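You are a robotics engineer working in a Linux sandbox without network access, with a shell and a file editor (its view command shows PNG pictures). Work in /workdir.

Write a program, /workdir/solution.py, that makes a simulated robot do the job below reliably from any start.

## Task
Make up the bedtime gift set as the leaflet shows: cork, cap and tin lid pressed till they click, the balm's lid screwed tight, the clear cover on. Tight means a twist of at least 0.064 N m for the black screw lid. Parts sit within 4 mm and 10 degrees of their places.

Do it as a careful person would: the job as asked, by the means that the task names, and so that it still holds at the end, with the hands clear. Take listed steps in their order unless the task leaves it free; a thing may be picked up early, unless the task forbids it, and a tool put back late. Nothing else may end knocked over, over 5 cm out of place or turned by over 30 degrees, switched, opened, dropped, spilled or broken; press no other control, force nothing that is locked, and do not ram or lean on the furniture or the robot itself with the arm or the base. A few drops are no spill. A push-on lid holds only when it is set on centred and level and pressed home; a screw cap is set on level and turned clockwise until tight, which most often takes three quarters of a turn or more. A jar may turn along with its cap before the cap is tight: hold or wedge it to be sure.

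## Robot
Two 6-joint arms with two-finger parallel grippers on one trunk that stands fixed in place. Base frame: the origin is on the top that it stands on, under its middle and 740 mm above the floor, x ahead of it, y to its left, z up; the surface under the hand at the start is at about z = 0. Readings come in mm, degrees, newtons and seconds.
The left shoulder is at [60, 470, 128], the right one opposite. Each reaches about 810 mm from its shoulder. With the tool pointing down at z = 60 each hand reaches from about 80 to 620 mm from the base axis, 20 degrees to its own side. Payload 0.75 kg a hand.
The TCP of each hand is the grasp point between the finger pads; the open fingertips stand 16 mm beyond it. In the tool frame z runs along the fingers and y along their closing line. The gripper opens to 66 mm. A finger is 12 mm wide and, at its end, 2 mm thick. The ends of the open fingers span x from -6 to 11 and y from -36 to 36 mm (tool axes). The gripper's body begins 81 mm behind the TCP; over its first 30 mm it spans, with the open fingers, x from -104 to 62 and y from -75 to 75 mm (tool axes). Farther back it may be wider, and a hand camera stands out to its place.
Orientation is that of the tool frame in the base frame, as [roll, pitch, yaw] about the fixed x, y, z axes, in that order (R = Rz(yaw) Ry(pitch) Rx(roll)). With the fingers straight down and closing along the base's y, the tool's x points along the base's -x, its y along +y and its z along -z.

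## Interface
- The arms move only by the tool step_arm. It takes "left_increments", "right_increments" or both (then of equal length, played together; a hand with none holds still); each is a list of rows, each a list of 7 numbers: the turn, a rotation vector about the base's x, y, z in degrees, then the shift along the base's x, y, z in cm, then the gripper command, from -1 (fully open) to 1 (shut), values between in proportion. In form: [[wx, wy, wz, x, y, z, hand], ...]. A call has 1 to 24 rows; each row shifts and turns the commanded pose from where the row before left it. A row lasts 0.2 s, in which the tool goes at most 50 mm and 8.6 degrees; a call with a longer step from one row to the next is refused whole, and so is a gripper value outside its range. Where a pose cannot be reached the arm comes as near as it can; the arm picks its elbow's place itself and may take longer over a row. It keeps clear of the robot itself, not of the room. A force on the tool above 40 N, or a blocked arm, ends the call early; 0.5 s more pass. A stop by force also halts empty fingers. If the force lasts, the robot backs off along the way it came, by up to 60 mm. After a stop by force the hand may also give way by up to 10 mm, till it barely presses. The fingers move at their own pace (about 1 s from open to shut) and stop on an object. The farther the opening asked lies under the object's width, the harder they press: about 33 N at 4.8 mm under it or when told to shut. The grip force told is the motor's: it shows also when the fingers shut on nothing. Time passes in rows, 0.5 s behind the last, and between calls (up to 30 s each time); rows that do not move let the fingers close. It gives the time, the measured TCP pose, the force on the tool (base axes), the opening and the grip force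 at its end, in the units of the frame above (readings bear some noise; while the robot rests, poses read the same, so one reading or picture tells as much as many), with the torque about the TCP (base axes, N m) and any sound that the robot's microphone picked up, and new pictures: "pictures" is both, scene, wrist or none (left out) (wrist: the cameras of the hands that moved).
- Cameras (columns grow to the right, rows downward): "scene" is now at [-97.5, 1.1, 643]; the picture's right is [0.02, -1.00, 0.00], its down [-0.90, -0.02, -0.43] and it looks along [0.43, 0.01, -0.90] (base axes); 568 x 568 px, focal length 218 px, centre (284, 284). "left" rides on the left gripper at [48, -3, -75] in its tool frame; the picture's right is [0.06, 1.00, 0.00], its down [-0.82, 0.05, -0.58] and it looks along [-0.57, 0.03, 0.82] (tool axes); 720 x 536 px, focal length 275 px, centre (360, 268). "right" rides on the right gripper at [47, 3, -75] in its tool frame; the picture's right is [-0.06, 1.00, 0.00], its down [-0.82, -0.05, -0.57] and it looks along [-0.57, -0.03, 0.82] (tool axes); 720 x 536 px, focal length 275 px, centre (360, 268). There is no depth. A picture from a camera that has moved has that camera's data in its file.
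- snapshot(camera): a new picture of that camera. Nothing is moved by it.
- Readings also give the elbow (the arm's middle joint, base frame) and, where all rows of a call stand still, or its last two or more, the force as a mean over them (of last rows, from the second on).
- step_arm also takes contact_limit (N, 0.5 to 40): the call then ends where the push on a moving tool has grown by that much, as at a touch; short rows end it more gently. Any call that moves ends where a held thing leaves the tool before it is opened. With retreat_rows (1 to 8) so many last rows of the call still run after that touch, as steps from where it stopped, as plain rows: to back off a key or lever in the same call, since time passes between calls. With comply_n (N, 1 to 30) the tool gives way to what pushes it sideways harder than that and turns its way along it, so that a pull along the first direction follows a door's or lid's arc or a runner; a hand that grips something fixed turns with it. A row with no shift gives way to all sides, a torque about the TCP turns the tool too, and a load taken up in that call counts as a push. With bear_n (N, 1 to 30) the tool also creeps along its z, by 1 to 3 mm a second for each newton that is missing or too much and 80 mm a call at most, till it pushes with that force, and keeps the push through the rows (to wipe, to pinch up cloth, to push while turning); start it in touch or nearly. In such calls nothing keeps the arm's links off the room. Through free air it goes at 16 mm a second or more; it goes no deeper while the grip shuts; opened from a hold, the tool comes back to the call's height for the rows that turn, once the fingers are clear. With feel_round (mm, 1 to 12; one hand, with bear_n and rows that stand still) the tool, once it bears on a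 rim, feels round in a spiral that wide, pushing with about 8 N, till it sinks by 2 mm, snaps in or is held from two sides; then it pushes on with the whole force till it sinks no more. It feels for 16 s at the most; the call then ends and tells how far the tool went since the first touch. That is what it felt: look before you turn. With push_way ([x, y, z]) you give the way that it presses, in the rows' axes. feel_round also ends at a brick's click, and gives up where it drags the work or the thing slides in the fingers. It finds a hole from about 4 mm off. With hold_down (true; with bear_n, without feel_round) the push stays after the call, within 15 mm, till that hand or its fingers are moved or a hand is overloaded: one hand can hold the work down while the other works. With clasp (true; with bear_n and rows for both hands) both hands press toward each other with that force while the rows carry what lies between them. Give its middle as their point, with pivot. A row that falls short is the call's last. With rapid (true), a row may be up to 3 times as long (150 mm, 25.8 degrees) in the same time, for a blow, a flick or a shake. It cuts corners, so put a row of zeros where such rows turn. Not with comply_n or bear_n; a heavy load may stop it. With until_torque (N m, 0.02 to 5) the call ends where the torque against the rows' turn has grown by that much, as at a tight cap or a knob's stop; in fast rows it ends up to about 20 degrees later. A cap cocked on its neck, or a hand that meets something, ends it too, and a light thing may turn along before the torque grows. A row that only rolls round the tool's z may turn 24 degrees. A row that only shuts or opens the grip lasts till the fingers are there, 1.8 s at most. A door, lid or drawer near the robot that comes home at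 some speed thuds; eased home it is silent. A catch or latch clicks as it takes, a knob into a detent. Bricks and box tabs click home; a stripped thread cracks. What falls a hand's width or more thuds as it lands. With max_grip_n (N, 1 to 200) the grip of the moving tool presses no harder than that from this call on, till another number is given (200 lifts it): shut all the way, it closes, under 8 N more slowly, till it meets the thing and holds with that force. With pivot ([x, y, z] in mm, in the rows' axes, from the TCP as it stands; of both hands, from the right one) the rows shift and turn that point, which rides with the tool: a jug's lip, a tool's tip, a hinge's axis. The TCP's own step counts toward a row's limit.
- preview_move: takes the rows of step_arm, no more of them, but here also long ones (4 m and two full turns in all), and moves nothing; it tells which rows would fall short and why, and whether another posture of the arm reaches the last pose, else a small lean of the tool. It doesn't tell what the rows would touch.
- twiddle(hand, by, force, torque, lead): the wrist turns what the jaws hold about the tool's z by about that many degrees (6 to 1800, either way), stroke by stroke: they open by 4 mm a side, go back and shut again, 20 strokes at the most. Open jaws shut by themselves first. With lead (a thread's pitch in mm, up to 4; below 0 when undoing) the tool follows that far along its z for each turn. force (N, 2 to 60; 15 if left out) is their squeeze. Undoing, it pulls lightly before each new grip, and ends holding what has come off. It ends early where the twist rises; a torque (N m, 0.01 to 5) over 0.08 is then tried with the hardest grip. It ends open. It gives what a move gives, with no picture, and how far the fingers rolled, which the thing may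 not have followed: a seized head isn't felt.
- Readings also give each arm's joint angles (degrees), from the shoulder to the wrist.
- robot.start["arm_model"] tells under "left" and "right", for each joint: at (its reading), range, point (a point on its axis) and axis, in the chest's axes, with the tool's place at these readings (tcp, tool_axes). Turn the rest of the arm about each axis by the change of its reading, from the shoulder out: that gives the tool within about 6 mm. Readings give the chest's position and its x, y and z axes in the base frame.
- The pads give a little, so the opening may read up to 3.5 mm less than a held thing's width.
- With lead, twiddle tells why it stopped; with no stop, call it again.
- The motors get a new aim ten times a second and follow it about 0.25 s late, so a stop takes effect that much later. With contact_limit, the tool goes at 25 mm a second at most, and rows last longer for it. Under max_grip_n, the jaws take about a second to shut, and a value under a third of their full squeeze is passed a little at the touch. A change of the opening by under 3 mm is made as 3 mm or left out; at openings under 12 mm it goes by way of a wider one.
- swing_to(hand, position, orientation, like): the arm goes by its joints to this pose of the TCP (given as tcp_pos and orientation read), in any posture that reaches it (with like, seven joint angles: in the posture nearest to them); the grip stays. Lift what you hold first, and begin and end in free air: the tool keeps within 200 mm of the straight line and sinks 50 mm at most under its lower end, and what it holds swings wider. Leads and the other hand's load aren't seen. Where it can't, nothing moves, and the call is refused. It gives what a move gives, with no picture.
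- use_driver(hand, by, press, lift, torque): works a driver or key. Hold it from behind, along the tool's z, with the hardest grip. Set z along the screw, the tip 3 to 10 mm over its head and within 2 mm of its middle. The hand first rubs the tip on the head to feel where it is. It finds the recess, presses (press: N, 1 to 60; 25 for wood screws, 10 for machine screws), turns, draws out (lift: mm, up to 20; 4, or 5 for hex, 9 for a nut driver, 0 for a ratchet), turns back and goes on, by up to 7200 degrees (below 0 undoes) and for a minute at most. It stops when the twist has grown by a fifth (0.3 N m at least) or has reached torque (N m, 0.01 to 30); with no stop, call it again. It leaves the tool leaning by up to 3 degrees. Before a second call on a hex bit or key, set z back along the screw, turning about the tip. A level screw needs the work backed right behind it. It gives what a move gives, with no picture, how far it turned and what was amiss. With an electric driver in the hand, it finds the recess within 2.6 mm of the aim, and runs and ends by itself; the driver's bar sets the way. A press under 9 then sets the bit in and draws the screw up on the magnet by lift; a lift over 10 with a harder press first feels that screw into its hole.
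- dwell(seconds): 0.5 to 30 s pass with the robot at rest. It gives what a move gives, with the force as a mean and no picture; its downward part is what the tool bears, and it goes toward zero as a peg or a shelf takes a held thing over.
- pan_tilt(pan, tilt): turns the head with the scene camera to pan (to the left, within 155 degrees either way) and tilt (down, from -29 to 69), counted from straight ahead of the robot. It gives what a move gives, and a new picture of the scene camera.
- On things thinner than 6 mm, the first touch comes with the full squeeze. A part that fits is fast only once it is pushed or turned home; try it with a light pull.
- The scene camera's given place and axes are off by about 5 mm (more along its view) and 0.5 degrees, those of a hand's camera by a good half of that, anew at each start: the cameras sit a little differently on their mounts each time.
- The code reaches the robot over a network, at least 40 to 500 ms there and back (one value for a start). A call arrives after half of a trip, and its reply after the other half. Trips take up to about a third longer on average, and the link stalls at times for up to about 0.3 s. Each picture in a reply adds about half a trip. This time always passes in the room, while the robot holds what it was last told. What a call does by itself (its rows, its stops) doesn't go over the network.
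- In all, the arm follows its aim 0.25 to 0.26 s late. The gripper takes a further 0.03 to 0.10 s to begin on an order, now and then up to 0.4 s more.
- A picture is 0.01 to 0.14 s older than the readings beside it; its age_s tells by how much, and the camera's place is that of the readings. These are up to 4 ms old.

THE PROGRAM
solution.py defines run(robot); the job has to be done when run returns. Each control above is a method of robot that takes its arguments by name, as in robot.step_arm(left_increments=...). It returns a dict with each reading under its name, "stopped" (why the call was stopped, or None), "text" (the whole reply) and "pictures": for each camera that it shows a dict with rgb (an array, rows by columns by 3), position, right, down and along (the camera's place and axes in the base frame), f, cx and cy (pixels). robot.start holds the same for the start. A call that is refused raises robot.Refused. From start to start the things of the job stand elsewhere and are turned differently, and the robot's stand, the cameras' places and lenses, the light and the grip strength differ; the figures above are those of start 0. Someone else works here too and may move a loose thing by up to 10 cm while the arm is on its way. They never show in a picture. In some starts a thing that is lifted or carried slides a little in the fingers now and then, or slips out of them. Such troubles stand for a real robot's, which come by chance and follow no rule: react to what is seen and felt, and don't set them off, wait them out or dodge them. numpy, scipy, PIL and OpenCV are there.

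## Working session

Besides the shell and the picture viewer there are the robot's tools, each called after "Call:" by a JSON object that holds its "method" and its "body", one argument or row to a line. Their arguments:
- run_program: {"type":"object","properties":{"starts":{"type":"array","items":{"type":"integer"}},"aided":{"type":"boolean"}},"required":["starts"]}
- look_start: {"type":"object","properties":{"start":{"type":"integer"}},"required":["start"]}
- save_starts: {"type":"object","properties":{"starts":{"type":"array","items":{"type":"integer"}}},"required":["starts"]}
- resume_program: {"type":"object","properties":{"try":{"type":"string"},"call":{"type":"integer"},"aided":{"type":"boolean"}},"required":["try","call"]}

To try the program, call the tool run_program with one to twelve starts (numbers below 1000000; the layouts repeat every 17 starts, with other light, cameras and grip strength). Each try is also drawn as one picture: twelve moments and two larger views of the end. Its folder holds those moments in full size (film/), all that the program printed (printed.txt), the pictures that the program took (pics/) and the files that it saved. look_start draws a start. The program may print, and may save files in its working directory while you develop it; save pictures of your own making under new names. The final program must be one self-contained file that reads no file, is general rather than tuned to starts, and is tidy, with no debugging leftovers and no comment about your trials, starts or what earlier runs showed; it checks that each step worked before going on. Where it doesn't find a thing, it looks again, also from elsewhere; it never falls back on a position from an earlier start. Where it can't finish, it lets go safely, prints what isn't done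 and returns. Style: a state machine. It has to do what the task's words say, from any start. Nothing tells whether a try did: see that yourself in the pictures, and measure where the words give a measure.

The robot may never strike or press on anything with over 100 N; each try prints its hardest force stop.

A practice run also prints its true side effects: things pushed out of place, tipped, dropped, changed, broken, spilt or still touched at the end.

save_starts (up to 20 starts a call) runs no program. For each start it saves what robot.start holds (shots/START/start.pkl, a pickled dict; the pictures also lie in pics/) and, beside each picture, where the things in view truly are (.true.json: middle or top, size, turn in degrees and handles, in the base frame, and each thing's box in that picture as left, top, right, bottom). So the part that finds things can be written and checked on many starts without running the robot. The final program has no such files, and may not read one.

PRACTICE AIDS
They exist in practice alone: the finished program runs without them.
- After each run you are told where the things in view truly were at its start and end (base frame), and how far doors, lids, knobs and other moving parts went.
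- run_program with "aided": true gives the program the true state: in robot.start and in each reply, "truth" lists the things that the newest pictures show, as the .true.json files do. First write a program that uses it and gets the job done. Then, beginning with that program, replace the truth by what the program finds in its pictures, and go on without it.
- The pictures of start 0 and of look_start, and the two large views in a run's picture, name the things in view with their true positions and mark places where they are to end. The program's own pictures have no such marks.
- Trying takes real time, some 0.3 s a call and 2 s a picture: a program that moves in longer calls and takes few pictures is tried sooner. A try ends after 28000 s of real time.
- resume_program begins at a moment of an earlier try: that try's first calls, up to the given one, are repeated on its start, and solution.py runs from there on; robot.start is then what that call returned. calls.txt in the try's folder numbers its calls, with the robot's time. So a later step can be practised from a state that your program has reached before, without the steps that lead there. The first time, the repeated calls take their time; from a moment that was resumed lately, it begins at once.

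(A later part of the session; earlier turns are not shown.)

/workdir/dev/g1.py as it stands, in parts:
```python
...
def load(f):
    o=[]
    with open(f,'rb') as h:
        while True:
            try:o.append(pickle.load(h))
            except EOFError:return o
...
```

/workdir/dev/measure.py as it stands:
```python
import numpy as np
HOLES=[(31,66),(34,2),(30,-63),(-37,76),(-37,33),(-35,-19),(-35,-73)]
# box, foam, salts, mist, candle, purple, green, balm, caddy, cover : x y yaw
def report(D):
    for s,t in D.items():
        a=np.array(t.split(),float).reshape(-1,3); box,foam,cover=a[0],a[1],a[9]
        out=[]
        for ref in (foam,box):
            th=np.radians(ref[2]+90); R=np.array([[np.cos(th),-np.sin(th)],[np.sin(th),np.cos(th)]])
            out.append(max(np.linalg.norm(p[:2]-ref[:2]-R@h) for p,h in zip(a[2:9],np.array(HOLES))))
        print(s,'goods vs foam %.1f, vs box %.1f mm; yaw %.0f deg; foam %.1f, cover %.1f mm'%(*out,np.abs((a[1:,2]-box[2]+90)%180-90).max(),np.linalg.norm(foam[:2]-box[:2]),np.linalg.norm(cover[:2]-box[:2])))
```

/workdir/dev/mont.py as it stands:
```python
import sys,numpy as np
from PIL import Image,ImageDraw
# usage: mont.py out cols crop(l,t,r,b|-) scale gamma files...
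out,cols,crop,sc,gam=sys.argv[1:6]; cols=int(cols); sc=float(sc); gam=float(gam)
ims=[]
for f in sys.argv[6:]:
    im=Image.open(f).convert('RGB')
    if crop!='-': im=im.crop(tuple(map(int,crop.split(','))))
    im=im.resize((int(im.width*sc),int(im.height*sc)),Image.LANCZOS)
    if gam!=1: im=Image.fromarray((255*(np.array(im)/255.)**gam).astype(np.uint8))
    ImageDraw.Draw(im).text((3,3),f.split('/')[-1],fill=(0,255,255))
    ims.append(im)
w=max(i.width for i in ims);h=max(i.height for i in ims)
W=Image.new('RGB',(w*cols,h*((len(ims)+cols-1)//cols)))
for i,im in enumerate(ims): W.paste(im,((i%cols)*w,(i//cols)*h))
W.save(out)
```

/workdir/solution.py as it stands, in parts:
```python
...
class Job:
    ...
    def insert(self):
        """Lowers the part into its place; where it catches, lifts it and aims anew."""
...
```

Call:
{"method": "run_program", "body": {
  "starts": [156,157,158,159,160,161,162,163,164,165,166,170]
}}

```text
start 156: the program ran to its end; ended at 773 s after 279 calls; force stops 0; side effects: none; picture: runs/041_start156/film.png
truly, at the start (base frame, mm): purple gift box base middle [294.0, -63.0, 17.0], turned -70.0 degrees; pink foam insert middle [201.0, 244.0, 22.0], turned -87.0 degrees; bath salts jar middle [429.0, -433.0, 44.0], turned -87.0 degrees; pillow mist bottle middle [425.0, -349.0, 57.0], turned -87.0 degrees; travel candle tin middle [416.0, -269.0, 36.0], turned -87.0 degrees; purple roll-on oil middle [294.0, -444.0, 47.0], turned -87.0 degrees; green roll-on oil middle [351.0, -262.0, 47.0], turned -87.0 degrees; square balm jar middle [359.0, -392.0, 35.0], turned -79.0 degrees; teal tea caddy middle [354.0, -325.0, 42.0], turned -93.0 degrees; clear gift cover middle [369.0, 254.0, 73.0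], turned -87.0 degrees; cork stopper middle [229.0, -442.0, 22.0], turned 93.0 degrees; white spray cap middle [224.0, -327.0, 25.0], turned 93.0 degrees; copper tin lid middle [286.0, -270.0, 18.0], turned 93.0 degrees; black screw lid middle [286.0, -370.0, 19.0], turned 93.0 degrees; gift goods board middle [325.0, -353.0, 6.0], turned -87.0 degrees; gift set leaflet middle [598.0, -41.0, 133.0], turned -90.0 degrees
truly, at the end (base frame, mm): purple gift box base middle [288.0, -64.0, 17.0], turned -74.0 degrees; pink foam insert middle [288.0, -63.0, 16.0], turned -74.0 degrees; bath salts jar middle [300.0, 8.0, 38.0], turned -74.0 degrees; pillow mist bottle middle [321.0, -53.0, 51.0], turned -74.0 degrees; travel candle tin middle [334.0, -117.0, 30.0], turned -74.0 degrees; purple roll-on oil middle [233.0, 1.0, 41.0], turned -74.0 degrees; green roll-on oil middle [243.0, -41.0, 41.0], turned -75.0 degrees; square balm jar middle [260.0, -91.0, 29.0], turned -76.0 degrees; teal tea caddy middle [274.0, -144.0, 36.0], turned -74.0 degrees; clear gift cover middle [288.0, -66.0, 67.0], turned -74.0 degrees; cork stopper middle [300.0, 8.0, 73.0], turned 146.0 degrees; white spray cap middle [321.0, -53.0, 88.0], turned 103.0 degrees; copper tin lid middle [334.0, -117.0, 52.0], turned -120.0 degrees; black screw lid middle [260.0, -91.0, 49.0], turned -31.0 degrees; gift goods board middle [325.0, -353.0, 6.0], turned -87.0 degrees; gift packaging board middle [289.0, 249.0, 6.0], turned -87.0 degrees
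The gift set is made up.

start 157: the program ran to its end; ended at 750 s after 271 calls; force stops 0; side effects: none; picture: runs/041_start157/film.png
truly, at the start (base frame, mm): purple gift box base middle [317.0, 28.0, 17.0], turned -95.0 degrees; pink foam insert middle [275.0, 328.0, 22.0], turned -92.0 degrees; bath salts jar middle [431.0, -456.0, 44.0], turned -95.0 degrees; pillow mist bottle middle [438.0, -371.0, 57.0], turned -95.0 degrees; travel candle tin middle [439.0, -291.0, 36.0], turned -95.0 degrees; purple roll-on oil middle [296.0, -449.0, 47.0], turned -95.0 degrees; green roll-on oil middle [376.0, -276.0, 47.0], turned -95.0 degrees; square balm jar middle [367.0, -405.0, 35.0], turned -87.0 degrees; teal tea caddy middle [370.0, -338.0, 42.0], turned -100.0 degrees; clear gift cover middle [443.0, 323.0, 73.0], turned -92.0 degrees; cork stopper middle [231.0, -439.0, 22.0], turned 85.0 degrees; white spray cap middle [241.0, -324.0, 25.0], turned 85.0 degrees; copper tin lid middle [310.0, -275.0, 18.0], turned 85.0 degrees; black screw lid middle [297.0, -374.0, 19.0], turned 85.0 degrees; gift goods board middle [338.0, -363.0, 6.0], turned -95.0 degrees; gift set leaflet middle [600.0, -30.0, 133.0], turned -90.0 degrees
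truly, at the end (base frame, mm): purple gift box base middle [313.0, 27.0, 17.0], turned -96.0 degrees; pink foam insert middle [314.0, 28.0, 16.0], turned -96.0 degrees; bath salts jar middle [352.0, 89.0, 38.0], turned -97.0 degrees; pillow mist bottle middle [348.0, 26.0, 51.0], turned -96.0 degrees; travel candle tin middle [337.0, -38.0, 30.0], turned -97.0 degrees; purple roll-on oil middle [285.0, 108.0, 41.0], turned -97.0 degrees; green roll-on oil middle [281.0, 65.0, 41.0], turned -96.0 degrees; square balm jar middle [277.0, 13.0, 29.0], turned -98.0 degrees; teal tea caddy middle [271.0, -41.0, 36.0], turned -96.0 degrees; clear gift cover middle [314.0, 26.0, 67.0], turned -97.0 degrees; cork stopper middle [352.0, 89.0, 73.0], turned -128.0 degrees; white spray cap middle [348.0, 26.0, 88.0], turned 99.0 degrees; copper tin lid middle [337.0, -38.0, 52.0], turned 83.0 degrees; black screw lid middle [277.0, 13.0, 49.0], turned -22.0 degrees; gift goods board middle [338.0, -363.0, 6.0], turned -95.0 degrees; gift packaging board middle [363.0, 325.0, 6.0], turned -92.0 degrees
The gift set is made up.

start 158: the program ran to its end; ended at 719 s after 271 calls; force stops 0; side effects: none; picture: runs/041_start158/film.png
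truly, at the start (base frame, mm): purple gift box base middle [284.0, -62.0, 17.0], turned -71.0 degrees; pink foam insert middle [220.0, 294.0, 22.0], turned -103.0 degrees; bath salts jar middle [439.0, -451.0, 44.0], turned -90.0 degrees; pillow mist bottle middle [440.0, -366.0, 57.0], turned -90.0 degrees; travel candle tin middle [435.0, -286.0, 36.0], turned -90.0 degrees; purple roll-on oil middle [304.0, -456.0, 47.0], turned -90.0 degrees; green roll-on oil middle [370.0, -276.0, 47.0], turned -90.0 degrees; square balm jar middle [372.0, -406.0, 35.0], turned -82.0 degrees; teal tea caddy middle [370.0, -339.0, 42.0], turned -96.0 degrees; clear gift cover middle [384.0, 256.0, 73.0], turned -103.0 degrees; cork stopper middle [239.0, -451.0, 22.0], turned 90.0 degrees; white spray cap middle [240.0, -336.0, 25.0], turned 90.0 degrees; copper tin lid middle [305.0, -281.0, 18.0], turned 90.0 degrees; black screw lid middle [300.0, -381.0, 19.0], turned 90.0 degrees; gift goods board middle [340.0, -366.0, 6.0], turned -90.0 degrees; gift set leaflet middle [600.0, -30.0, 133.0], turned -90.0 degrees
truly, at the end (base frame, mm): purple gift box base middle [281.0, -66.0, 17.0], turned -73.0 degrees; pink foam insert middle [281.0, -66.0, 16.0], turned -73.0 degrees; bath salts jar middle [292.0, 6.0, 38.0], turned -73.0 degrees; pillow mist bottle middle [312.0, -55.0, 51.0], turned -73.0 degrees; travel candle tin middle [329.0, -118.0, 30.0], turned -74.0 degrees; purple roll-on oil middle [223.0, -4.0, 41.0], turned -73.0 degrees; green roll-on oil middle [237.0, -45.0, 41.0], turned -73.0 degrees; square balm jar middle [253.0, -95.0, 29.0], turned -75.0 degrees; teal tea caddy middle [269.0, -147.0, 36.0], turned -73.0 degrees; clear gift cover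 middle [280.0, -67.0, 67.0], turned -73.0 degrees; cork stopper middle [292.0, 6.0, 73.0], turned 152.0 degrees; white spray cap middle [312.0, -55.0, 88.0], turned 121.0 degrees; copper tin lid middle [329.0, -118.0, 52.0], turned 106.0 degrees; black screw lid middle [253.0, -95.0, 49.0], turned -30.0 degrees; gift goods board middle [340.0, -366.0, 6.0], turned -90.0 degrees; gift packaging board middle [306.0, 274.0, 6.0], turned -103.0 degrees
The gift set is made up.

start 159: the program ran to its end; ended at 728 s after 287 calls; force stops 0; side effects: none; picture: runs/041_start159/film.png
truly, at the start (base frame, mm): purple gift box base middle [305.0, -43.0, 17.0], turned -96.0 degrees; pink foam insert middle [223.0, 301.0, 22.0], turned -99.0 degrees; bath salts jar middle [445.0, -454.0, 44.0], turned -86.0 degrees; pillow mist bottle middle [440.0, -370.0, 57.0], turned -86.0 degrees; travel candle tin middle [429.0, -290.0, 36.0], turned -86.0 degrees; purple roll-on oil middle [311.0, -468.0, 47.0], turned -86.0 degrees; green roll-on oil middle [364.0, -284.0, 47.0], turned -86.0 degrees; square balm jar middle [374.0, -414.0, 35.0], turned -78.0 degrees; teal tea caddy middle [368.0, -347.0, 42.0], turned -92.0 degrees; clear gift cover middle [389.0, 275.0, 73.0], turned -99.0 degrees; cork stopper middle [246.0, -468.0, 22.0], turned 94.0 degrees; white spray cap middle [238.0, -353.0, 25.0], turned 94.0 degrees; copper tin lid middle [299.0, -294.0, 18.0], turned 94.0 degrees; black screw lid middle [301.0, -394.0, 19.0], turned 94.0 degrees; gift set leaflet middle [600.0, -30.0, 133.0], turned -90.0 degrees; gift packaging board middle [310.0, 287.0, 6.0], turned -99.0 degrees
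truly, at the end (base frame, mm): purple gift box base middle [304.0, -43.0, 17.0], turned -102.0 degrees; pink foam insert middle [304.0, -43.0, 16.0], turned -102.0 degrees; bath salts jar middle [348.0, 15.0, 38.0], turned -103.0 degrees; pillow mist bottle middle [339.0, -48.0, 51.0], turned -102.0 degrees; travel candle tin middle [320.0, -111.0, 30.0], turned -103.0 degrees; purple roll-on oil middle [285.0, 40.0, 41.0], turned -102.0 degrees; green roll-on oil middle [274.0, -2.0, 41.0], turned -103.0 degrees; square balm jar middle [266.0, -54.0, 29.0], turned -105.0 degrees; teal tea caddy middle [255.0, -106.0, 36.0], turned -102.0 degrees; clear gift cover middle [302.0, -44.0, 67.0], turned -102.0 degrees; cork stopper middle [348.0, 15.0, 73.0], turned 148.0 degrees; white spray cap middle [339.0, -48.0, 88.0], turned 115.0 degrees; copper tin lid middle [320.0, -111.0, 52.0], turned -134.0 degrees; black screw lid middle [266.0, -54.0, 49.0], turned -37.0 degrees; gift goods board middle [340.0, -376.0, 6.0], turned -86.0 degrees; gift packaging board middle [310.0, 287.0, 6.0], turned -99.0 degrees
The tea caddy has slid in the fingers; it is taken anew.
The gift set is made up.

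start 160: the program ran to its end; ended at 699 s after 270 calls; force stops 0; side effects: none; picture: runs/041_start160/film.png
truly, at the start (base frame, mm): purple gift box base middle [261.0, -52.0, 17.0], turned -74.0 degrees; pink foam insert middle [208.0, 261.0, 22.0], turned -85.0 degrees; bath salts jar middle [418.0, -461.0, 44.0], turned -91.0 degrees; pillow mist bottle middle [419.0, -376.0, 57.0], turned -91.0 degrees; travel candle tin middle [415.0, -295.0, 36.0], turned -91.0 degrees; purple roll-on oil middle [283.0, -464.0, 47.0], turned -91.0 degrees; green roll-on oil middle [351.0, -285.0, 47.0], turned -91.0 degrees; square balm jar middle [351.0, -415.0, 35.0], turned -83.0 degrees; teal tea caddy middle [350.0, -348.0, 42.0], turned -96.0 degrees; clear gift cover middle [375.0, 275.0, 73.0], turned -85.0 degrees; cork stopper middle [218.0, -458.0, 22.0], turned 89.0 degrees; white spray cap middle [220.0, -343.0, 25.0], turned 89.0 degrees; copper tin lid middle [286.0, -289.0, 18.0], turned 89.0 degrees; black screw lid middle [279.0, -389.0, 19.0], turned 89.0 degrees; gift goods board middle [319.0, -374.0, 6.0], turned -91.0 degrees; gift packaging board middle [295.0, 268.0, 6.0], turned -85.0 degrees
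truly, at the end (base frame, mm): purple gift box base middle [258.0, -53.0, 17.0], turned -73.0 degrees; pink foam insert middle [258.0, -53.0, 16.0], turned -74.0 degrees; bath salts jar middle [268.0, 19.0, 38.0], turned -72.0 degrees; pillow mist bottle middle [290.0, -42.0, 51.0], turned -72.0 degrees; travel candle tin middle [304.0, -106.0, 30.0], turned -72.0 degrees; purple roll-on oil middle [201.0, 10.0, 41.0], turned -73.0 degrees; green roll-on oil middle [213.0, -31.0, 41.0], turned -73.0 degrees; square balm jar middle [229.0, -82.0, 29.0], turned -75.0 degrees; teal tea caddy middle [245.0, -133.0, 36.0], turned -73.0 degrees; clear gift cover middle [258.0, -54.0, 67.0], turned -73.0 degrees; cork stopper middle [268.0, 19.0, 73.0], turned 151.0 degrees; white spray cap middle [290.0, -42.0, 88.0], turned 112.0 degrees; copper tin lid middle [304.0, -106.0, 52.0], turned 166.0 degrees; black screw lid middle [229.0, -82.0, 49.0], turned -29.0 degrees; gift goods board middle [319.0, -374.0, 6.0], turned -91.0 degrees; gift packaging board middle [295.0, 268.0, 6.0], turned -85.0 degrees
The gift set is made up.

start 161: the program ran to its end; ended at 727 s after 289 calls; force stops 0; side effects: none; picture: runs/041_start161/film.png
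truly, at the start (base frame, mm): purple gift box base middle [248.0, -59.0, 17.0], turned -72.0 degrees; pink foam insert middle [219.0, 283.0, 22.0], turned -100.0 degrees; bath salts jar middle [448.0, -472.0, 44.0], turned -90.0 degrees; pillow mist bottle middle [449.0, -387.0, 57.0], turned -90.0 degrees; travel candle tin middle [444.0, -307.0, 36.0], turned -90.0 degrees; purple roll-on oil middle [313.0, -476.0, 47.0], turned -90.0 degrees; green roll-on oil middle [379.0, -297.0, 47.0], turned -90.0 degrees; square balm jar middle [381.0, -427.0, 35.0], turned -82.0 degrees; teal tea caddy middle [379.0, -360.0, 42.0], turned -96.0 degrees; clear gift cover middle [385.0, 253.0, 73.0], turned -100.0 degrees; cork stopper middle [248.0, -471.0, 22.0], turned 90.0 degrees; white spray cap middle [249.0, -356.0, 25.0], turned 90.0 degrees; copper tin lid middle [314.0, -301.0, 18.0], turned 90.0 degrees; black screw lid middle [309.0, -401.0, 19.0], turned 90.0 degrees; gift goods board middle [349.0, -386.0, 6.0], turned -90.0 degrees; gift set leaflet middle [600.0, -30.0, 133.0], turned -90.0 degrees
truly, at the end (base frame, mm): purple gift box base middle [244.0, -61.0, 17.0], turned -75.0 degrees; pink foam insert middle [243.0, -61.0, 16.0], turned -75.0 degrees; bath salts jar middle [256.0, 10.0, 38.0], turned -74.0 degrees; pillow mist bottle middle [276.0, -50.0, 51.0], turned -73.0 degrees; travel candle tin middle [289.0, -115.0, 30.0], turned -75.0 degrees; purple roll-on oil middle [188.0, 2.0, 41.0], turned -74.0 degrees; green roll-on oil middle [199.0, -38.0, 41.0], turned -75.0 degrees; square balm jar middle [213.0, -88.0, 29.0], turned -75.0 degrees; teal tea caddy middle [229.0, -141.0, 36.0], turned -75.0 degrees; clear gift cover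 middle [244.0, -61.0, 67.0], turned -75.0 degrees; cork stopper middle [256.0, 10.0, 73.0], turned 156.0 degrees; white spray cap middle [276.0, -50.0, 88.0], turned 121.0 degrees; copper tin lid middle [289.0, -115.0, 52.0], turned 77.0 degrees; black screw lid middle [213.0, -88.0, 49.0], turned -30.0 degrees; gift goods board middle [349.0, -386.0, 6.0], turned -90.0 degrees; gift packaging board middle [306.0, 267.0, 6.0], turned -100.0 degrees
The gift set is made up.

start 162: the program ran to its end; ended at 831 s after 310 calls; force stops 1, the hardest at 44 N; side effects: none; picture: runs/041_start162/film.png
truly, at the start (base frame, mm): purple gift box base middle [256.0, -53.0, 17.0], turned -95.0 degrees; pink foam insert middle [207.0, 228.0, 22.0], turned -92.0 degrees; bath salts jar middle [429.0, -426.0, 44.0], turned -87.0 degrees; pillow mist bottle middle [425.0, -341.0, 57.0], turned -87.0 degrees; travel candle tin middle [416.0, -262.0, 36.0], turned -87.0 degrees; purple roll-on oil middle [295.0, -437.0, 47.0], turned -87.0 degrees; green roll-on oil middle [351.0, -255.0, 47.0], turned -87.0 degrees; square balm jar middle [359.0, -384.0, 35.0], turned -79.0 degrees; teal tea caddy middle [354.0, -318.0, 42.0], turned -93.0 degrees; clear gift cover middle [375.0, 222.0, 73.0], turned -92.0 degrees; cork stopper middle [229.0, -436.0, 22.0], turned 93.0 degrees; white spray cap middle [224.0, -321.0, 25.0], turned 93.0 degrees; copper tin lid middle [286.0, -263.0, 18.0], turned 93.0 degrees; black screw lid middle [286.0, -363.0, 19.0], turned 93.0 degrees; gift goods board middle [325.0, -346.0, 6.0], turned -87.0 degrees; gift packaging board middle [295.0, 225.0, 6.0], turned -92.0 degrees
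truly, at the end (base frame, mm): purple gift box base middle [252.0, -54.0, 17.0], turned -96.0 degrees; pink foam insert middle [252.0, -54.0, 16.0], turned -96.0 degrees; bath salts jar middle [289.0, 9.0, 38.0], turned -96.0 degrees; pillow mist bottle middle [286.0, -55.0, 51.0], turned -95.0 degrees; travel candle tin middle [276.0, -120.0, 30.0], turned -95.0 degrees; purple roll-on oil middle [222.0, 25.0, 41.0], turned -96.0 degrees; green roll-on oil middle [219.0, -18.0, 41.0], turned -100.0 degrees; square balm jar middle [216.0, -70.0, 29.0], turned -96.0 degrees; teal tea caddy middle [210.0, -123.0, 36.0], turned -95.0 degrees; clear gift cover middle [254.0, -56.0, 67.0], turned -96.0 degrees; cork stopper middle [289.0, 9.0, 73.0], turned 149.0 degrees; white spray cap middle [286.0, -55.0, 88.0], turned 99.0 degrees; copper tin lid middle [276.0, -120.0, 52.0], turned 114.0 degrees; black screw lid middle [216.0, -70.0, 49.0], turned -22.0 degrees; gift goods board middle [325.0, -346.0, 6.0], turned -87.0 degrees; gift packaging board middle [295.0, 225.0, 6.0], turned -92.0 degrees
grasp: the left arm stopped: stopped in row 6 (left hand): the force on the tool passed its limit at 44 N (the readings are from after the stop); the commanded pose is now the measured one
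The green roll-on has slid in the fingers; it is taken anew.
The gift set is made up.

start 163: the program ran to its end; ended at 855 s after 309 calls; force stops 1, the hardest at 42 N; side effects: none; picture: runs/041_start163/film.png
truly, at the start (base frame, mm): purple gift box base middle [246.0, 2.0, 17.0], turned -106.0 degrees; pink foam insert middle [240.0, 362.0, 22.0], turned -97.0 degrees; bath salts jar middle [428.0, -441.0, 44.0], turned -94.0 degrees; pillow mist bottle middle [434.0, -356.0, 57.0], turned -94.0 degrees; travel candle tin middle [434.0, -276.0, 36.0], turned -94.0 degrees; purple roll-on oil middle [293.0, -437.0, 47.0], turned -94.0 degrees; green roll-on oil middle [370.0, -262.0, 47.0], turned -94.0 degrees; square balm jar middle [363.0, -392.0, 35.0], turned -86.0 degrees; teal tea caddy middle [366.0, -325.0, 42.0], turned -99.0 degrees; clear gift cover middle [407.0, 343.0, 73.0], turned -97.0 degrees; cork stopper middle [229.0, -428.0, 22.0], turned 86.0 degrees; white spray cap middle [236.0, -313.0, 25.0], turned 86.0 degrees; copper tin lid middle [305.0, -263.0, 18.0], turned 86.0 degrees; black screw lid middle [293.0, -362.0, 19.0], turned 86.0 degrees; gift set leaflet middle [600.0, -30.0, 133.0], turned -90.0 degrees; gift goods board middle [334.0, -350.0, 6.0], turned -94.0 degrees
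truly, at the end (base frame, mm): purple gift box base middle [243.0, -1.0, 17.0], turned -108.0 degrees; pink foam insert middle [242.0, -2.0, 16.0], turned -108.0 degrees; bath salts jar middle [292.0, 51.0, 38.0], turned -106.0 degrees; pillow mist bottle middle [276.0, -11.0, 51.0], turned -107.0 degrees; travel candle tin middle [252.0, -71.0, 30.0], turned -107.0 degrees; purple roll-on oil middle [232.0, 82.0, 41.0], turned -107.0 degrees; green roll-on oil middle [217.0, 42.0, 41.0], turned -107.0 degrees; square balm jar middle [203.0, -9.0, 29.0], turned -110.0 degrees; teal tea caddy middle [187.0, -61.0, 36.0], turned -108.0 degrees; clear gift cover middle [241.0, -1.0, 67.0], turned -108.0 degrees; cork stopper middle [292.0, 51.0, 73.0], turned 147.0 degrees; white spray cap middle [276.0, -11.0, 88.0], turned 103.0 degrees; copper tin lid middle [252.0, -71.0, 52.0], turned 117.0 degrees; black screw lid middle [203.0, -9.0, 49.0], turned -64.0 degrees; gift packaging board middle [327.0, 352.0, 6.0], turned -97.0 degrees; gift goods board middle [334.0, -350.0, 6.0], turned -94.0 degrees
grasp: the left arm stopped: stopped in row 6 (left hand): the force on the tool passed its limit at 42 N (the readings are from after the stop); the commanded pose is now the measured one
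The gift set is made up.

start 164: the program ran to its end; ended at 723 s after 280 calls; force stops 0; side effects: none; picture: runs/041_start164/film.png
truly, at the start (base frame, mm): purple gift box base middle [280.0, -47.0, 17.0], turned -87.0 degrees; pink foam insert middle [220.0, 267.0, 22.0], turned -94.0 degrees; bath salts jar middle [427.0, -431.0, 44.0], turned -91.0 degrees; pillow mist bottle middle [428.0, -346.0, 57.0], turned -91.0 degrees; travel candle tin middle [424.0, -265.0, 36.0], turned -91.0 degrees; purple roll-on oil middle [292.0, -434.0, 47.0], turned -91.0 degrees; green roll-on oil middle [359.0, -255.0, 47.0], turned -91.0 degrees; square balm jar middle [359.0, -385.0, 35.0], turned -83.0 degrees; teal tea caddy middle [358.0, -318.0, 42.0], turned -96.0 degrees; clear gift cover middle [388.0, 256.0, 73.0], turned -94.0 degrees; cork stopper middle [227.0, -428.0, 22.0], turned 89.0 degrees; white spray cap middle [228.0, -313.0, 25.0], turned 89.0 degrees; copper tin lid middle [294.0, -259.0, 18.0], turned 89.0 degrees; black screw lid middle [287.0, -359.0, 19.0], turned 89.0 degrees; gift set leaflet middle [600.0, -30.0, 133.0], turned -90.0 degrees; gift packaging board middle [308.0, 261.0, 6.0], turned -94.0 degrees
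truly, at the end (base frame, mm): purple gift box base middle [279.0, -49.0, 17.0], turned -89.0 degrees; pink foam insert middle [279.0, -48.0, 16.0], turned -89.0 degrees; bath salts jar middle [309.0, 18.0, 38.0], turned -90.0 degrees; pillow mist bottle middle [313.0, -47.0, 51.0], turned -90.0 degrees; travel candle tin middle [310.0, -112.0, 30.0], turned -90.0 degrees; purple roll-on oil middle [242.0, 28.0, 41.0], turned -90.0 degrees; green roll-on oil middle [243.0, -15.0, 41.0], turned -90.0 degrees; square balm jar middle [244.0, -68.0, 29.0], turned -92.0 degrees; teal tea caddy middle [244.0, -122.0, 36.0], turned -89.0 degrees; clear gift cover middle [277.0, -50.0, 67.0], turned -89.0 degrees; cork stopper middle [309.0, 18.0, 73.0], turned 140.0 degrees; white spray cap middle [313.0, -47.0, 88.0], turned 105.0 degrees; copper tin lid middle [310.0, -112.0, 52.0], turned 91.0 degrees; black screw lid middle [244.0, -68.0, 49.0], turned -76.0 degrees; gift goods board middle [328.0, -344.0, 6.0], turned -91.0 degrees; gift packaging board middle [308.0, 261.0, 6.0], turned -94.0 degrees
The gift set is made up.

start 165: the program ran to its end; ended at 761 s after 278 calls; force stops 0; side effects: none; picture: runs/041_start165/film.png
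truly, at the start (base frame, mm): purple gift box base middle [309.0, -12.0, 17.0], turned -95.0 degrees; pink foam insert middle [249.0, 333.0, 22.0], turned -87.0 degrees; bath salts jar middle [421.0, -447.0, 44.0], turned -94.0 degrees; pillow mist bottle middle [427.0, -363.0, 57.0], turned -94.0 degrees; travel candle tin middle [428.0, -282.0, 36.0], turned -94.0 degrees; purple roll-on oil middle [286.0, -442.0, 47.0], turned -94.0 degrees; green roll-on oil middle [364.0, -268.0, 47.0], turned -94.0 degrees; square balm jar middle [356.0, -397.0, 35.0], turned -86.0 degrees; teal tea caddy middle [359.0, -330.0, 42.0], turned -100.0 degrees; clear gift cover middle [417.0, 341.0, 73.0], turned -87.0 degrees; cork stopper middle [221.0, -432.0, 22.0], turned 86.0 degrees; white spray cap middle [230.0, -317.0, 25.0], turned 86.0 degrees; copper tin lid middle [299.0, -267.0, 18.0], turned 86.0 degrees; black screw lid middle [286.0, -367.0, 19.0], turned 86.0 degrees; gift goods board middle [327.0, -355.0, 6.0], turned -94.0 degrees; gift set leaflet middle [600.0, -30.0, 133.0], turned -90.0 degrees
truly, at the end (base frame, mm): purple gift box base middle [305.0, -13.0, 17.0], turned -98.0 degrees; pink foam insert middle [305.0, -14.0, 16.0], turned -98.0 degrees; bath salts jar middle [345.0, 47.0, 38.0], turned -97.0 degrees; pillow mist bottle middle [339.0, -16.0, 51.0], turned -98.0 degrees; travel candle tin middle [326.0, -80.0, 30.0], turned -97.0 degrees; purple roll-on oil middle [279.0, 66.0, 41.0], turned -91.0 degrees; green roll-on oil middle [273.0, 25.0, 41.0], turned -98.0 degrees; square balm jar middle [268.0, -27.0, 29.0], turned -99.0 degrees; teal tea caddy middle [260.0, -80.0, 36.0], turned -98.0 degrees; clear gift cover middle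 [303.0, -14.0, 67.0], turned -98.0 degrees; cork stopper middle [345.0, 47.0, 73.0], turned -67.0 degrees; white spray cap middle [339.0, -16.0, 88.0], turned 97.0 degrees; copper tin lid middle [326.0, -80.0, 52.0], turned 128.0 degrees; black screw lid middle [268.0, -27.0, 49.0], turned -68.0 degrees; gift goods board middle [327.0, -355.0, 6.0], turned -94.0 degrees; gift packaging board middle [337.0, 337.0, 6.0], turned -87.0 degrees
The gift set is made up.

start 166: the program ran to its end; ended at 779 s after 311 calls; force stops 0; side effects: none; picture: runs/041_start166/film.png
truly, at the start (base frame, mm): purple gift box base middle [263.0, 58.0, 17.0], turned -76.0 degrees; pink foam insert middle [245.0, 347.0, 22.0], turned -89.0 degrees; bath salts jar middle [439.0, -460.0, 44.0], turned -92.0 degrees; pillow mist bottle middle [441.0, -375.0, 57.0], turned -92.0 degrees; travel candle tin middle [439.0, -295.0, 36.0], turned -92.0 degrees; purple roll-on oil middle [303.0, -461.0, 47.0], turned -92.0 degrees; green roll-on oil middle [374.0, -283.0, 47.0], turned -92.0 degrees; square balm jar middle [372.0, -413.0, 35.0], turned -84.0 degrees; teal tea caddy middle [372.0, -346.0, 42.0], turned -97.0 degrees; clear gift cover middle [413.0, 351.0, 73.0], turned -89.0 degrees; cork stopper middle [239.0, -454.0, 22.0], turned 88.0 degrees; white spray cap middle [242.0, -339.0, 25.0], turned 88.0 degrees; copper tin lid middle [309.0, -286.0, 18.0], turned 88.0 degrees; black screw lid middle [301.0, -386.0, 19.0], turned 88.0 degrees; gift set leaflet middle [574.0, -14.0, 133.0], turned -90.0 degrees; gift goods board middle [341.0, -372.0, 6.0], turned -92.0 degrees
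truly, at the end (base frame, mm): purple gift box base middle [263.0, 55.0, 17.0], turned -76.0 degrees; pink foam insert middle [263.0, 56.0, 16.0], turned -76.0 degrees; bath salts jar middle [278.0, 126.0, 38.0], turned -77.0 degrees; pillow mist bottle middle [296.0, 66.0, 51.0], turned -76.0 degrees; travel candle tin middle [308.0, 2.0, 30.0], turned -76.0 degrees; purple roll-on oil middle [209.0, 121.0, 41.0], turned -76.0 degrees; green roll-on oil middle [220.0, 78.0, 41.0], turned -76.0 degrees; square balm jar middle [234.0, 29.0, 29.0], turned -76.0 degrees; teal tea caddy middle [247.0, -24.0, 36.0], turned -76.0 degrees; clear gift cover middle [265.0, 55.0, 67.0], turned -76.0 degrees; cork stopper middle [278.0, 126.0, 73.0], turned -115.0 degrees; white spray cap middle [296.0, 66.0, 88.0], turned 119.0 degrees; copper tin lid middle [308.0, 2.0, 52.0], turned -180.0 degrees; black screw lid middle [234.0, 29.0, 49.0], turned -15.0 degrees; gift packaging board middle [333.0, 349.0, 6.0], turned -89.0 degrees; gift goods board middle [341.0, -372.0, 6.0], turned -92.0 degrees
regrip: the fingers do not get round the screw lid
The gift set is made up.

start 170: the program ran to its end; ended at 687 s after 279 calls; force stops 0; side effects: none; picture: runs/041_start170/film.png
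truly, at the start (base frame, mm): purple gift box base middle [304.0, -73.0, 17.0], turned -82.0 degrees; pink foam insert middle [242.0, 387.0, 22.0], turned -108.0 degrees; bath salts jar middle [410.0, -458.0, 44.0], turned -99.0 degrees; pillow mist bottle middle [424.0, -374.0, 57.0], turned -99.0 degrees; travel candle tin middle [432.0, -294.0, 36.0], turned -99.0 degrees; purple roll-on oil middle [276.0, -441.0, 47.0], turned -99.0 degrees; green roll-on oil middle [369.0, -274.0, 47.0], turned -99.0 degrees; square balm jar middle [350.0, -402.0, 35.0], turned -91.0 degrees; teal tea caddy middle [359.0, -336.0, 42.0], turned -105.0 degrees; clear gift cover middle [401.0, 334.0, 73.0], turned -108.0 degrees; cork stopper middle [212.0, -425.0, 22.0], turned 81.0 degrees; white spray cap middle [231.0, -312.0, 25.0], turned 81.0 degrees; copper tin lid middle [304.0, -268.0, 18.0], turned 81.0 degrees; black screw lid middle [283.0, -366.0, 19.0], turned 81.0 degrees; gift set leaflet middle [604.0, -33.0, 133.0], turned -90.0 degrees; gift goods board middle [325.0, -358.0, 6.0], turned -99.0 degrees
truly, at the end (base frame, mm): purple gift box base middle [302.0, -74.0, 17.0], turned -83.0 degrees; pink foam insert middle [302.0, -74.0, 16.0], turned -84.0 degrees; bath salts jar middle [325.0, -5.0, 38.0], turned -82.0 degrees; pillow mist bottle middle [335.0, -67.0, 51.0], turned -83.0 degrees; travel candle tin middle [339.0, -133.0, 30.0], turned -85.0 degrees; purple roll-on oil middle [257.0, -2.0, 41.0], turned -83.0 degrees; green roll-on oil middle [263.0, -46.0, 41.0], turned -83.0 degrees; square balm jar middle [270.0, -97.0, 29.0], turned -86.0 degrees; teal tea caddy middle [275.0, -151.0, 36.0], turned -83.0 degrees; clear gift cover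 middle [302.0, -75.0, 67.0], turned -83.0 degrees; cork stopper middle [325.0, -5.0, 73.0], turned 123.0 degrees; white spray cap middle [335.0, -67.0, 88.0], turned 97.0 degrees; copper tin lid middle [339.0, -133.0, 52.0], turned 51.0 degrees; black screw lid middle [270.0, -97.0, 49.0], turned -71.0 degrees; gift packaging board middle [325.0, 360.0, 6.0], turned -108.0 degrees; gift goods board middle [325.0, -358.0, 6.0], turned -99.0 degrees
The gift set is made up.
```

```bash
cd /workdir; cmp solution.py tmp/final_040.py && cmp solution.py runs/041_start170/solution.py && echo "solution.py is the tried build"; cat > tmp/m41.py <<'E'
import sys; sys.path.insert(0,'dev')
from measure import report
report({
156:"288 -64 -74 288 -63 -74 300 8 -74 321 -53 -74 334 -117 -74 233 1 -74 243 -41 -75 260 -91 -76 274 -144 -74 288 -66 -74",
157:"313 27 -96 314 28 -96 352 89 -97 348 26 -96 337 -38 -97 285 108 -97 281 65 -96 277 13 -98 271 -41 -96 314 26 -97",
158:"281 -66 -73 281 -66 -73 292 6 -73 312 -55 -73 329 -118 -74 223 -4 -73 237 -45 -73 253 -95 -75 269 -147 -73 280 -67 -73",
159:"304 -43 -102 304 -43 -102 348 15 -103 339 -48 -102 320 -111 -103 285 40 -102 274 -2 -103 266 -54 -105 255 -106 -102 302 -44 -102",
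160:"258 -53 -73 258 -53 -74 268 19 -72 290 -42 -72 304 -106 -72 201 10 -73 213 -31 -73 229 -82 -75 245 -133 -73 258 -54 -73",
161:"244 -61 -75 243 -61 -75 256 10 -74 276 -50 -73 289 -115 -75 188 2 -74 199 -38 -75 213 -88 -75 229 -141 -75 244 -61 -75",
162:"252 -54 -96 252 -54 -96 289 9 -96 286 -55 -95 276 -120 -95 222 25 -96 219 -18 -100 216 -70 -96 210 -123 -95 254 -56 -96",
163:"243 -1 -108 242 -2 -108 292 51 -106 276 -11 -107 252 -71 -107 232 82 -107 217 42 -107 203 -9 -110 187 -61 -108 241 -1 -108",
164:"279 -49 -89 279 -48 -89 309 18 -90 313 -47 -90 310 -112 -90 242 28 -90 243 -15 -90 244 -68 -92 244 -122 -89 277 -50 -89",
165:"305 -13 -98 305 -14 -98 345 47 -97 339 -16 -98 326 -80 -97 279 66 -91 273 25 -98 268 -27 -99 260 -80 -98 303 -14 -98",
166:"263 55 -76 263 56 -76 278 126 -77 296 66 -76 308 2 -76 209 121 -76 220 78 -76 234 29 -76 247 -24 -76 265 55 -76",
170:"302 -74 -83 302 -74 -84 325 -5 -82 335 -67 -83 339 -133 -85 257 -2 -83 263 -46 -83 270 -97 -86 275 -151 -83 302 -75 -83",
})
E
python3 tmp/m41.py
F=""; for s in 156 157 158 159 160 161 162 163 164 165 166 170; do f=$(ls runs/041_start$s/pics/*_left.png | sort | tail -1); cp $f tmp/e$s.png; F="$F tmp/e$s.png"; done; python3 dev/mont.py tmp/a.png 4 - 0.45 1.0 $F
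python3 - <<'E'
import glob,os,json
for s in (162,163):
    fs=sorted(glob.glob(f'/workdir/runs/041_start{s}/pics/*_left.json'))
    print(s,' '.join('%s:(%d,%d,%d)'%(os.path.basename(f)[:3],*json.load(open(f))['position']) for f in fs))
for s in (156,157,158,159,160,161,162,163,164,165,166,170):
    n=sorted({int(os.path.basename(f)[:3]) for f in glob.glob(f'/workdir/runs/041_start{s}/pics/*.png')})
    print(s,'strokes',[b-a-1 for a,b in zip(n,n[1:]) if b-a>8][-3:],end='; ')
E
```

```text
solution.py is the tried build
156 goods vs foam 1.9, vs box 2.6 mm; yaw 2 deg; foam 1.0, cover 2.0 mm
157 goods vs foam 1.4, vs box 1.9 mm; yaw 2 deg; foam 1.4, cover 1.4 mm
158 goods vs foam 1.3, vs box 1.3 mm; yaw 2 deg; foam 0.0, cover 1.4 mm
159 goods vs foam 1.7, vs box 1.7 mm; yaw 3 deg; foam 0.0, cover 2.2 mm
160 goods vs foam 1.6, vs box 1.9 mm; yaw 2 deg; foam 0.0, cover 1.0 mm
161 goods vs foam 1.2, vs box 2.1 mm; yaw 2 deg; foam 1.0, cover 0.0 mm
162 goods vs foam 1.2, vs box 1.2 mm; yaw 4 deg; foam 0.0, cover 2.8 mm
163 goods vs foam 1.7, vs box 1.5 mm; yaw 2 deg; foam 1.4, cover 2.0 mm
164 goods vs foam 1.7, vs box 2.3 mm; yaw 3 deg; foam 1.0, cover 2.2 mm
165 goods vs foam 1.4, vs box 1.4 mm; yaw 7 deg; foam 1.0, cover 2.2 mm
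166 goods vs foam 1.8, vs box 1.2 mm; yaw 1 deg; foam 1.0, cover 2.0 mm
170 goods vs foam 1.6, vs box 1.8 mm; yaw 3 deg; foam 0.0, cover 1.0 mm
162 000:(242,4,292) 014:(210,260,370) 015:(311,252,372) 017:(225,10,248) 019:(194,255,162) 020:(191,254,125) 022:(191,254,108) 028:(283,263,180) 030:(282,264,175) 031:(289,289,179) 033:(287,288,142) 034:(288,289,116) 037:(289,290,141) 038:(308,-25,187) 041:(313,-19,157) 044:(319,-15,157) 047:(329,-14,105) 050:(314,-18,156) 053:(322,-21,155) 055:(331,-22,102) 059:(311,-24,154) 337:(377,295,245) 338:(374,294,213) 340:(373,293,186) 342:(373,293,211) 343:(255,18,238) 345:(257,20,211) 346:(257,19,212) 347:(258,19,212) 348:(259,19,212) 350:(257,18,179) 352:(256,20,222)
163 000:(298,75,292) 014:(236,371,373) 015:(345,362,371) 017:(231,44,240) 019:(222,390,161) 021:(222,392,126) 022:(222,391,109) 028:(316,386,174) 030:(313,387,173) 033:(234,369,155) 034:(231,371,120) 035:(234,370,91) 038:(234,367,119) 039:(221,33,149) 042:(216,33,123) 044:(218,33,124) 047:(222,33,85) 051:(224,35,129) 332:(412,387,269) 333:(410,387,236) 334:(411,386,208) 336:(409,385,234) 337:(253,40,261) 340:(255,38,241) 342:(254,39,244) 343:(254,40,245) 344:(254,40,245) 345:(255,39,246) 346:(255,39,247) 347:(254,40,246) 348:(254,40,246) 350:(253,41,212) 352:(257,42,245)
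156 strokes [11, 19, 17]; 157 strokes [11, 18, 11]; 158 strokes [11, 19, 17]; 159 strokes [11, 18, 15]; 160 strokes [11, 18, 16]; 161 strokes [10, 18, 18]; 162 strokes [10, 18, 18]; 163 strokes [11, 21, 18]; 164 strokes [10, 18, 15]; 165 strokes [11, 19, 19]; 166 strokes [11, 18, 18]; 170 strokes [10, 18, 16]; 
```

View /workdir/tmp/a.png

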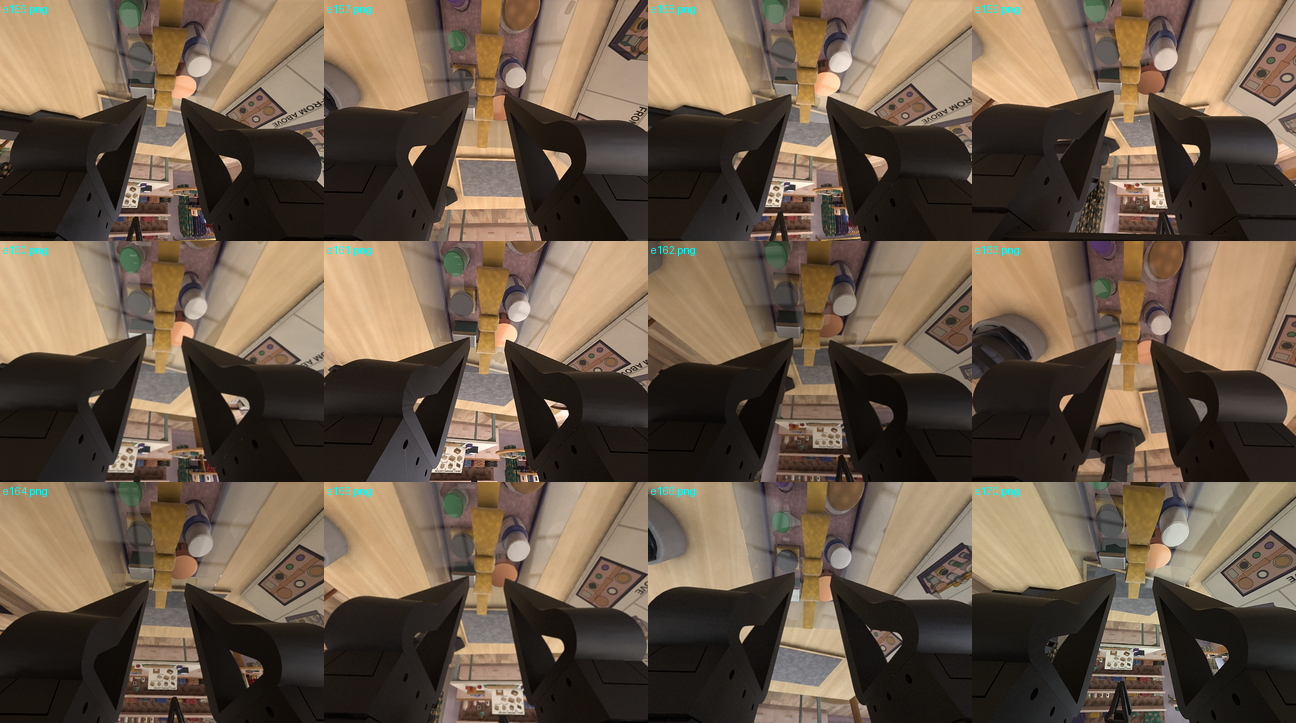

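```bash
cd /workdir && A=runs/041_start162/pics; B=runs/041_start163/pics; python3 dev/mont.py tmp/b.png 4 - 0.5 1.0 $A/019_left.png $A/020_left.png $A/022_left.png $A/028_left.png $B/019_left.png $B/021_left.png $B/022_left.png $B/028_left.png; sed -n 14,28p runs/041_start162/calls.txt | tr '\n' ';'
```

```text
14 91.4 s step_arm;15 94.4 s step_arm;16 95.5 s step_arm;17 96.8 s step_arm;18 102.4 s step_arm;19 104.9 s step_arm;20 105.9 s swing_to;21 106.1 s snapshot;22 115.8 s step_arm;23 118.1 s step_arm;24 120.3 s step_arm;25 123.0 s step_arm;26 125.2 s step_arm;27 132.2 s step_arm;28 137.0 s step_arm;
```

View /workdir/tmp/b.png

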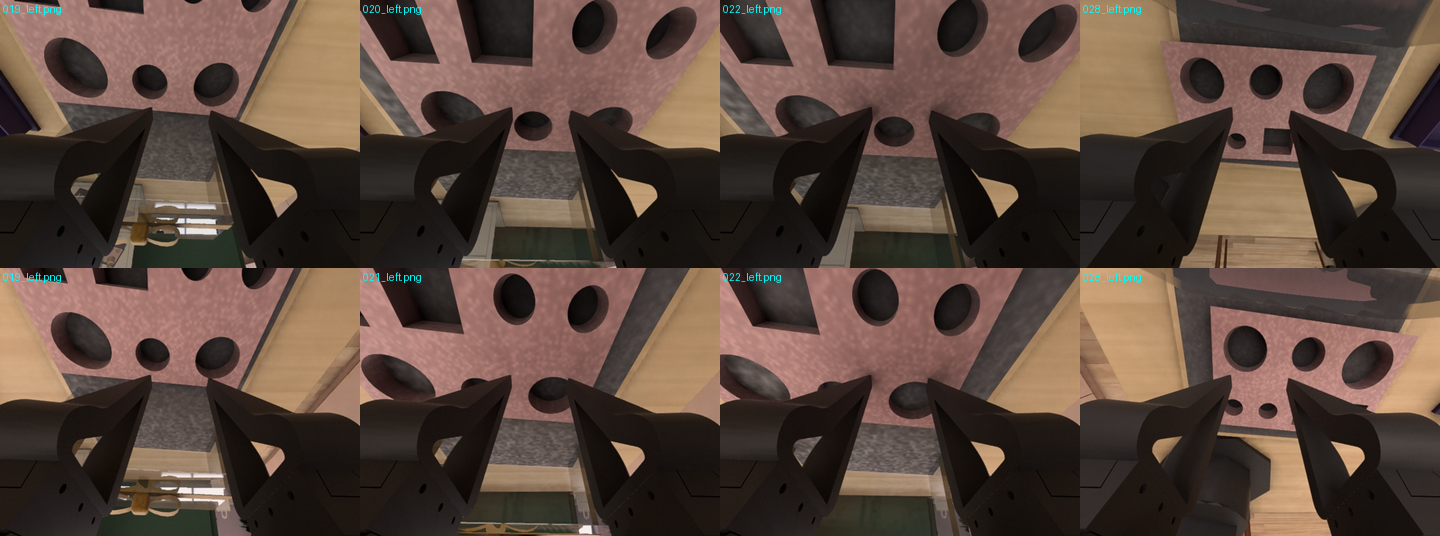

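Call:
{"method": "save_starts", "body": {
  "starts": [162,163,156,157,158,159,160,161,164,165,166,170]
}}

```text
shots/162: start.pkl, pics/000_scene.true.json, pics/000_right.true.json, pics/000_left.true.json
shots/163: start.pkl, pics/000_scene.true.json, pics/000_right.true.json, pics/000_left.true.json
shots/156: start.pkl, pics/000_scene.true.json, pics/000_right.true.json, pics/000_left.true.json
shots/157: start.pkl, pics/000_scene.true.json, pics/000_right.true.json, pics/000_left.true.json
shots/158: start.pkl, pics/000_scene.true.json, pics/000_right.true.json, pics/000_left.true.json
shots/159: start.pkl, pics/000_scene.true.json, pics/000_right.true.json, pics/000_left.true.json
shots/160: start.pkl, pics/000_scene.true.json, pics/000_right.true.json, pics/000_left.true.json
shots/161: start.pkl, pics/000_scene.true.json, pics/000_right.true.json, pics/000_left.true.json
shots/164: start.pkl, pics/000_scene.true.json, pics/000_right.true.json, pics/000_left.true.json
shots/165: start.pkl, pics/000_scene.true.json, pics/000_right.true.json, pics/000_left.true.json
shots/166: start.pkl, pics/000_scene.true.json, pics/000_right.true.json, pics/000_left.true.json
shots/170: start.pkl, pics/000_scene.true.json, pics/000_right.true.json, pics/000_left.true.json
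```

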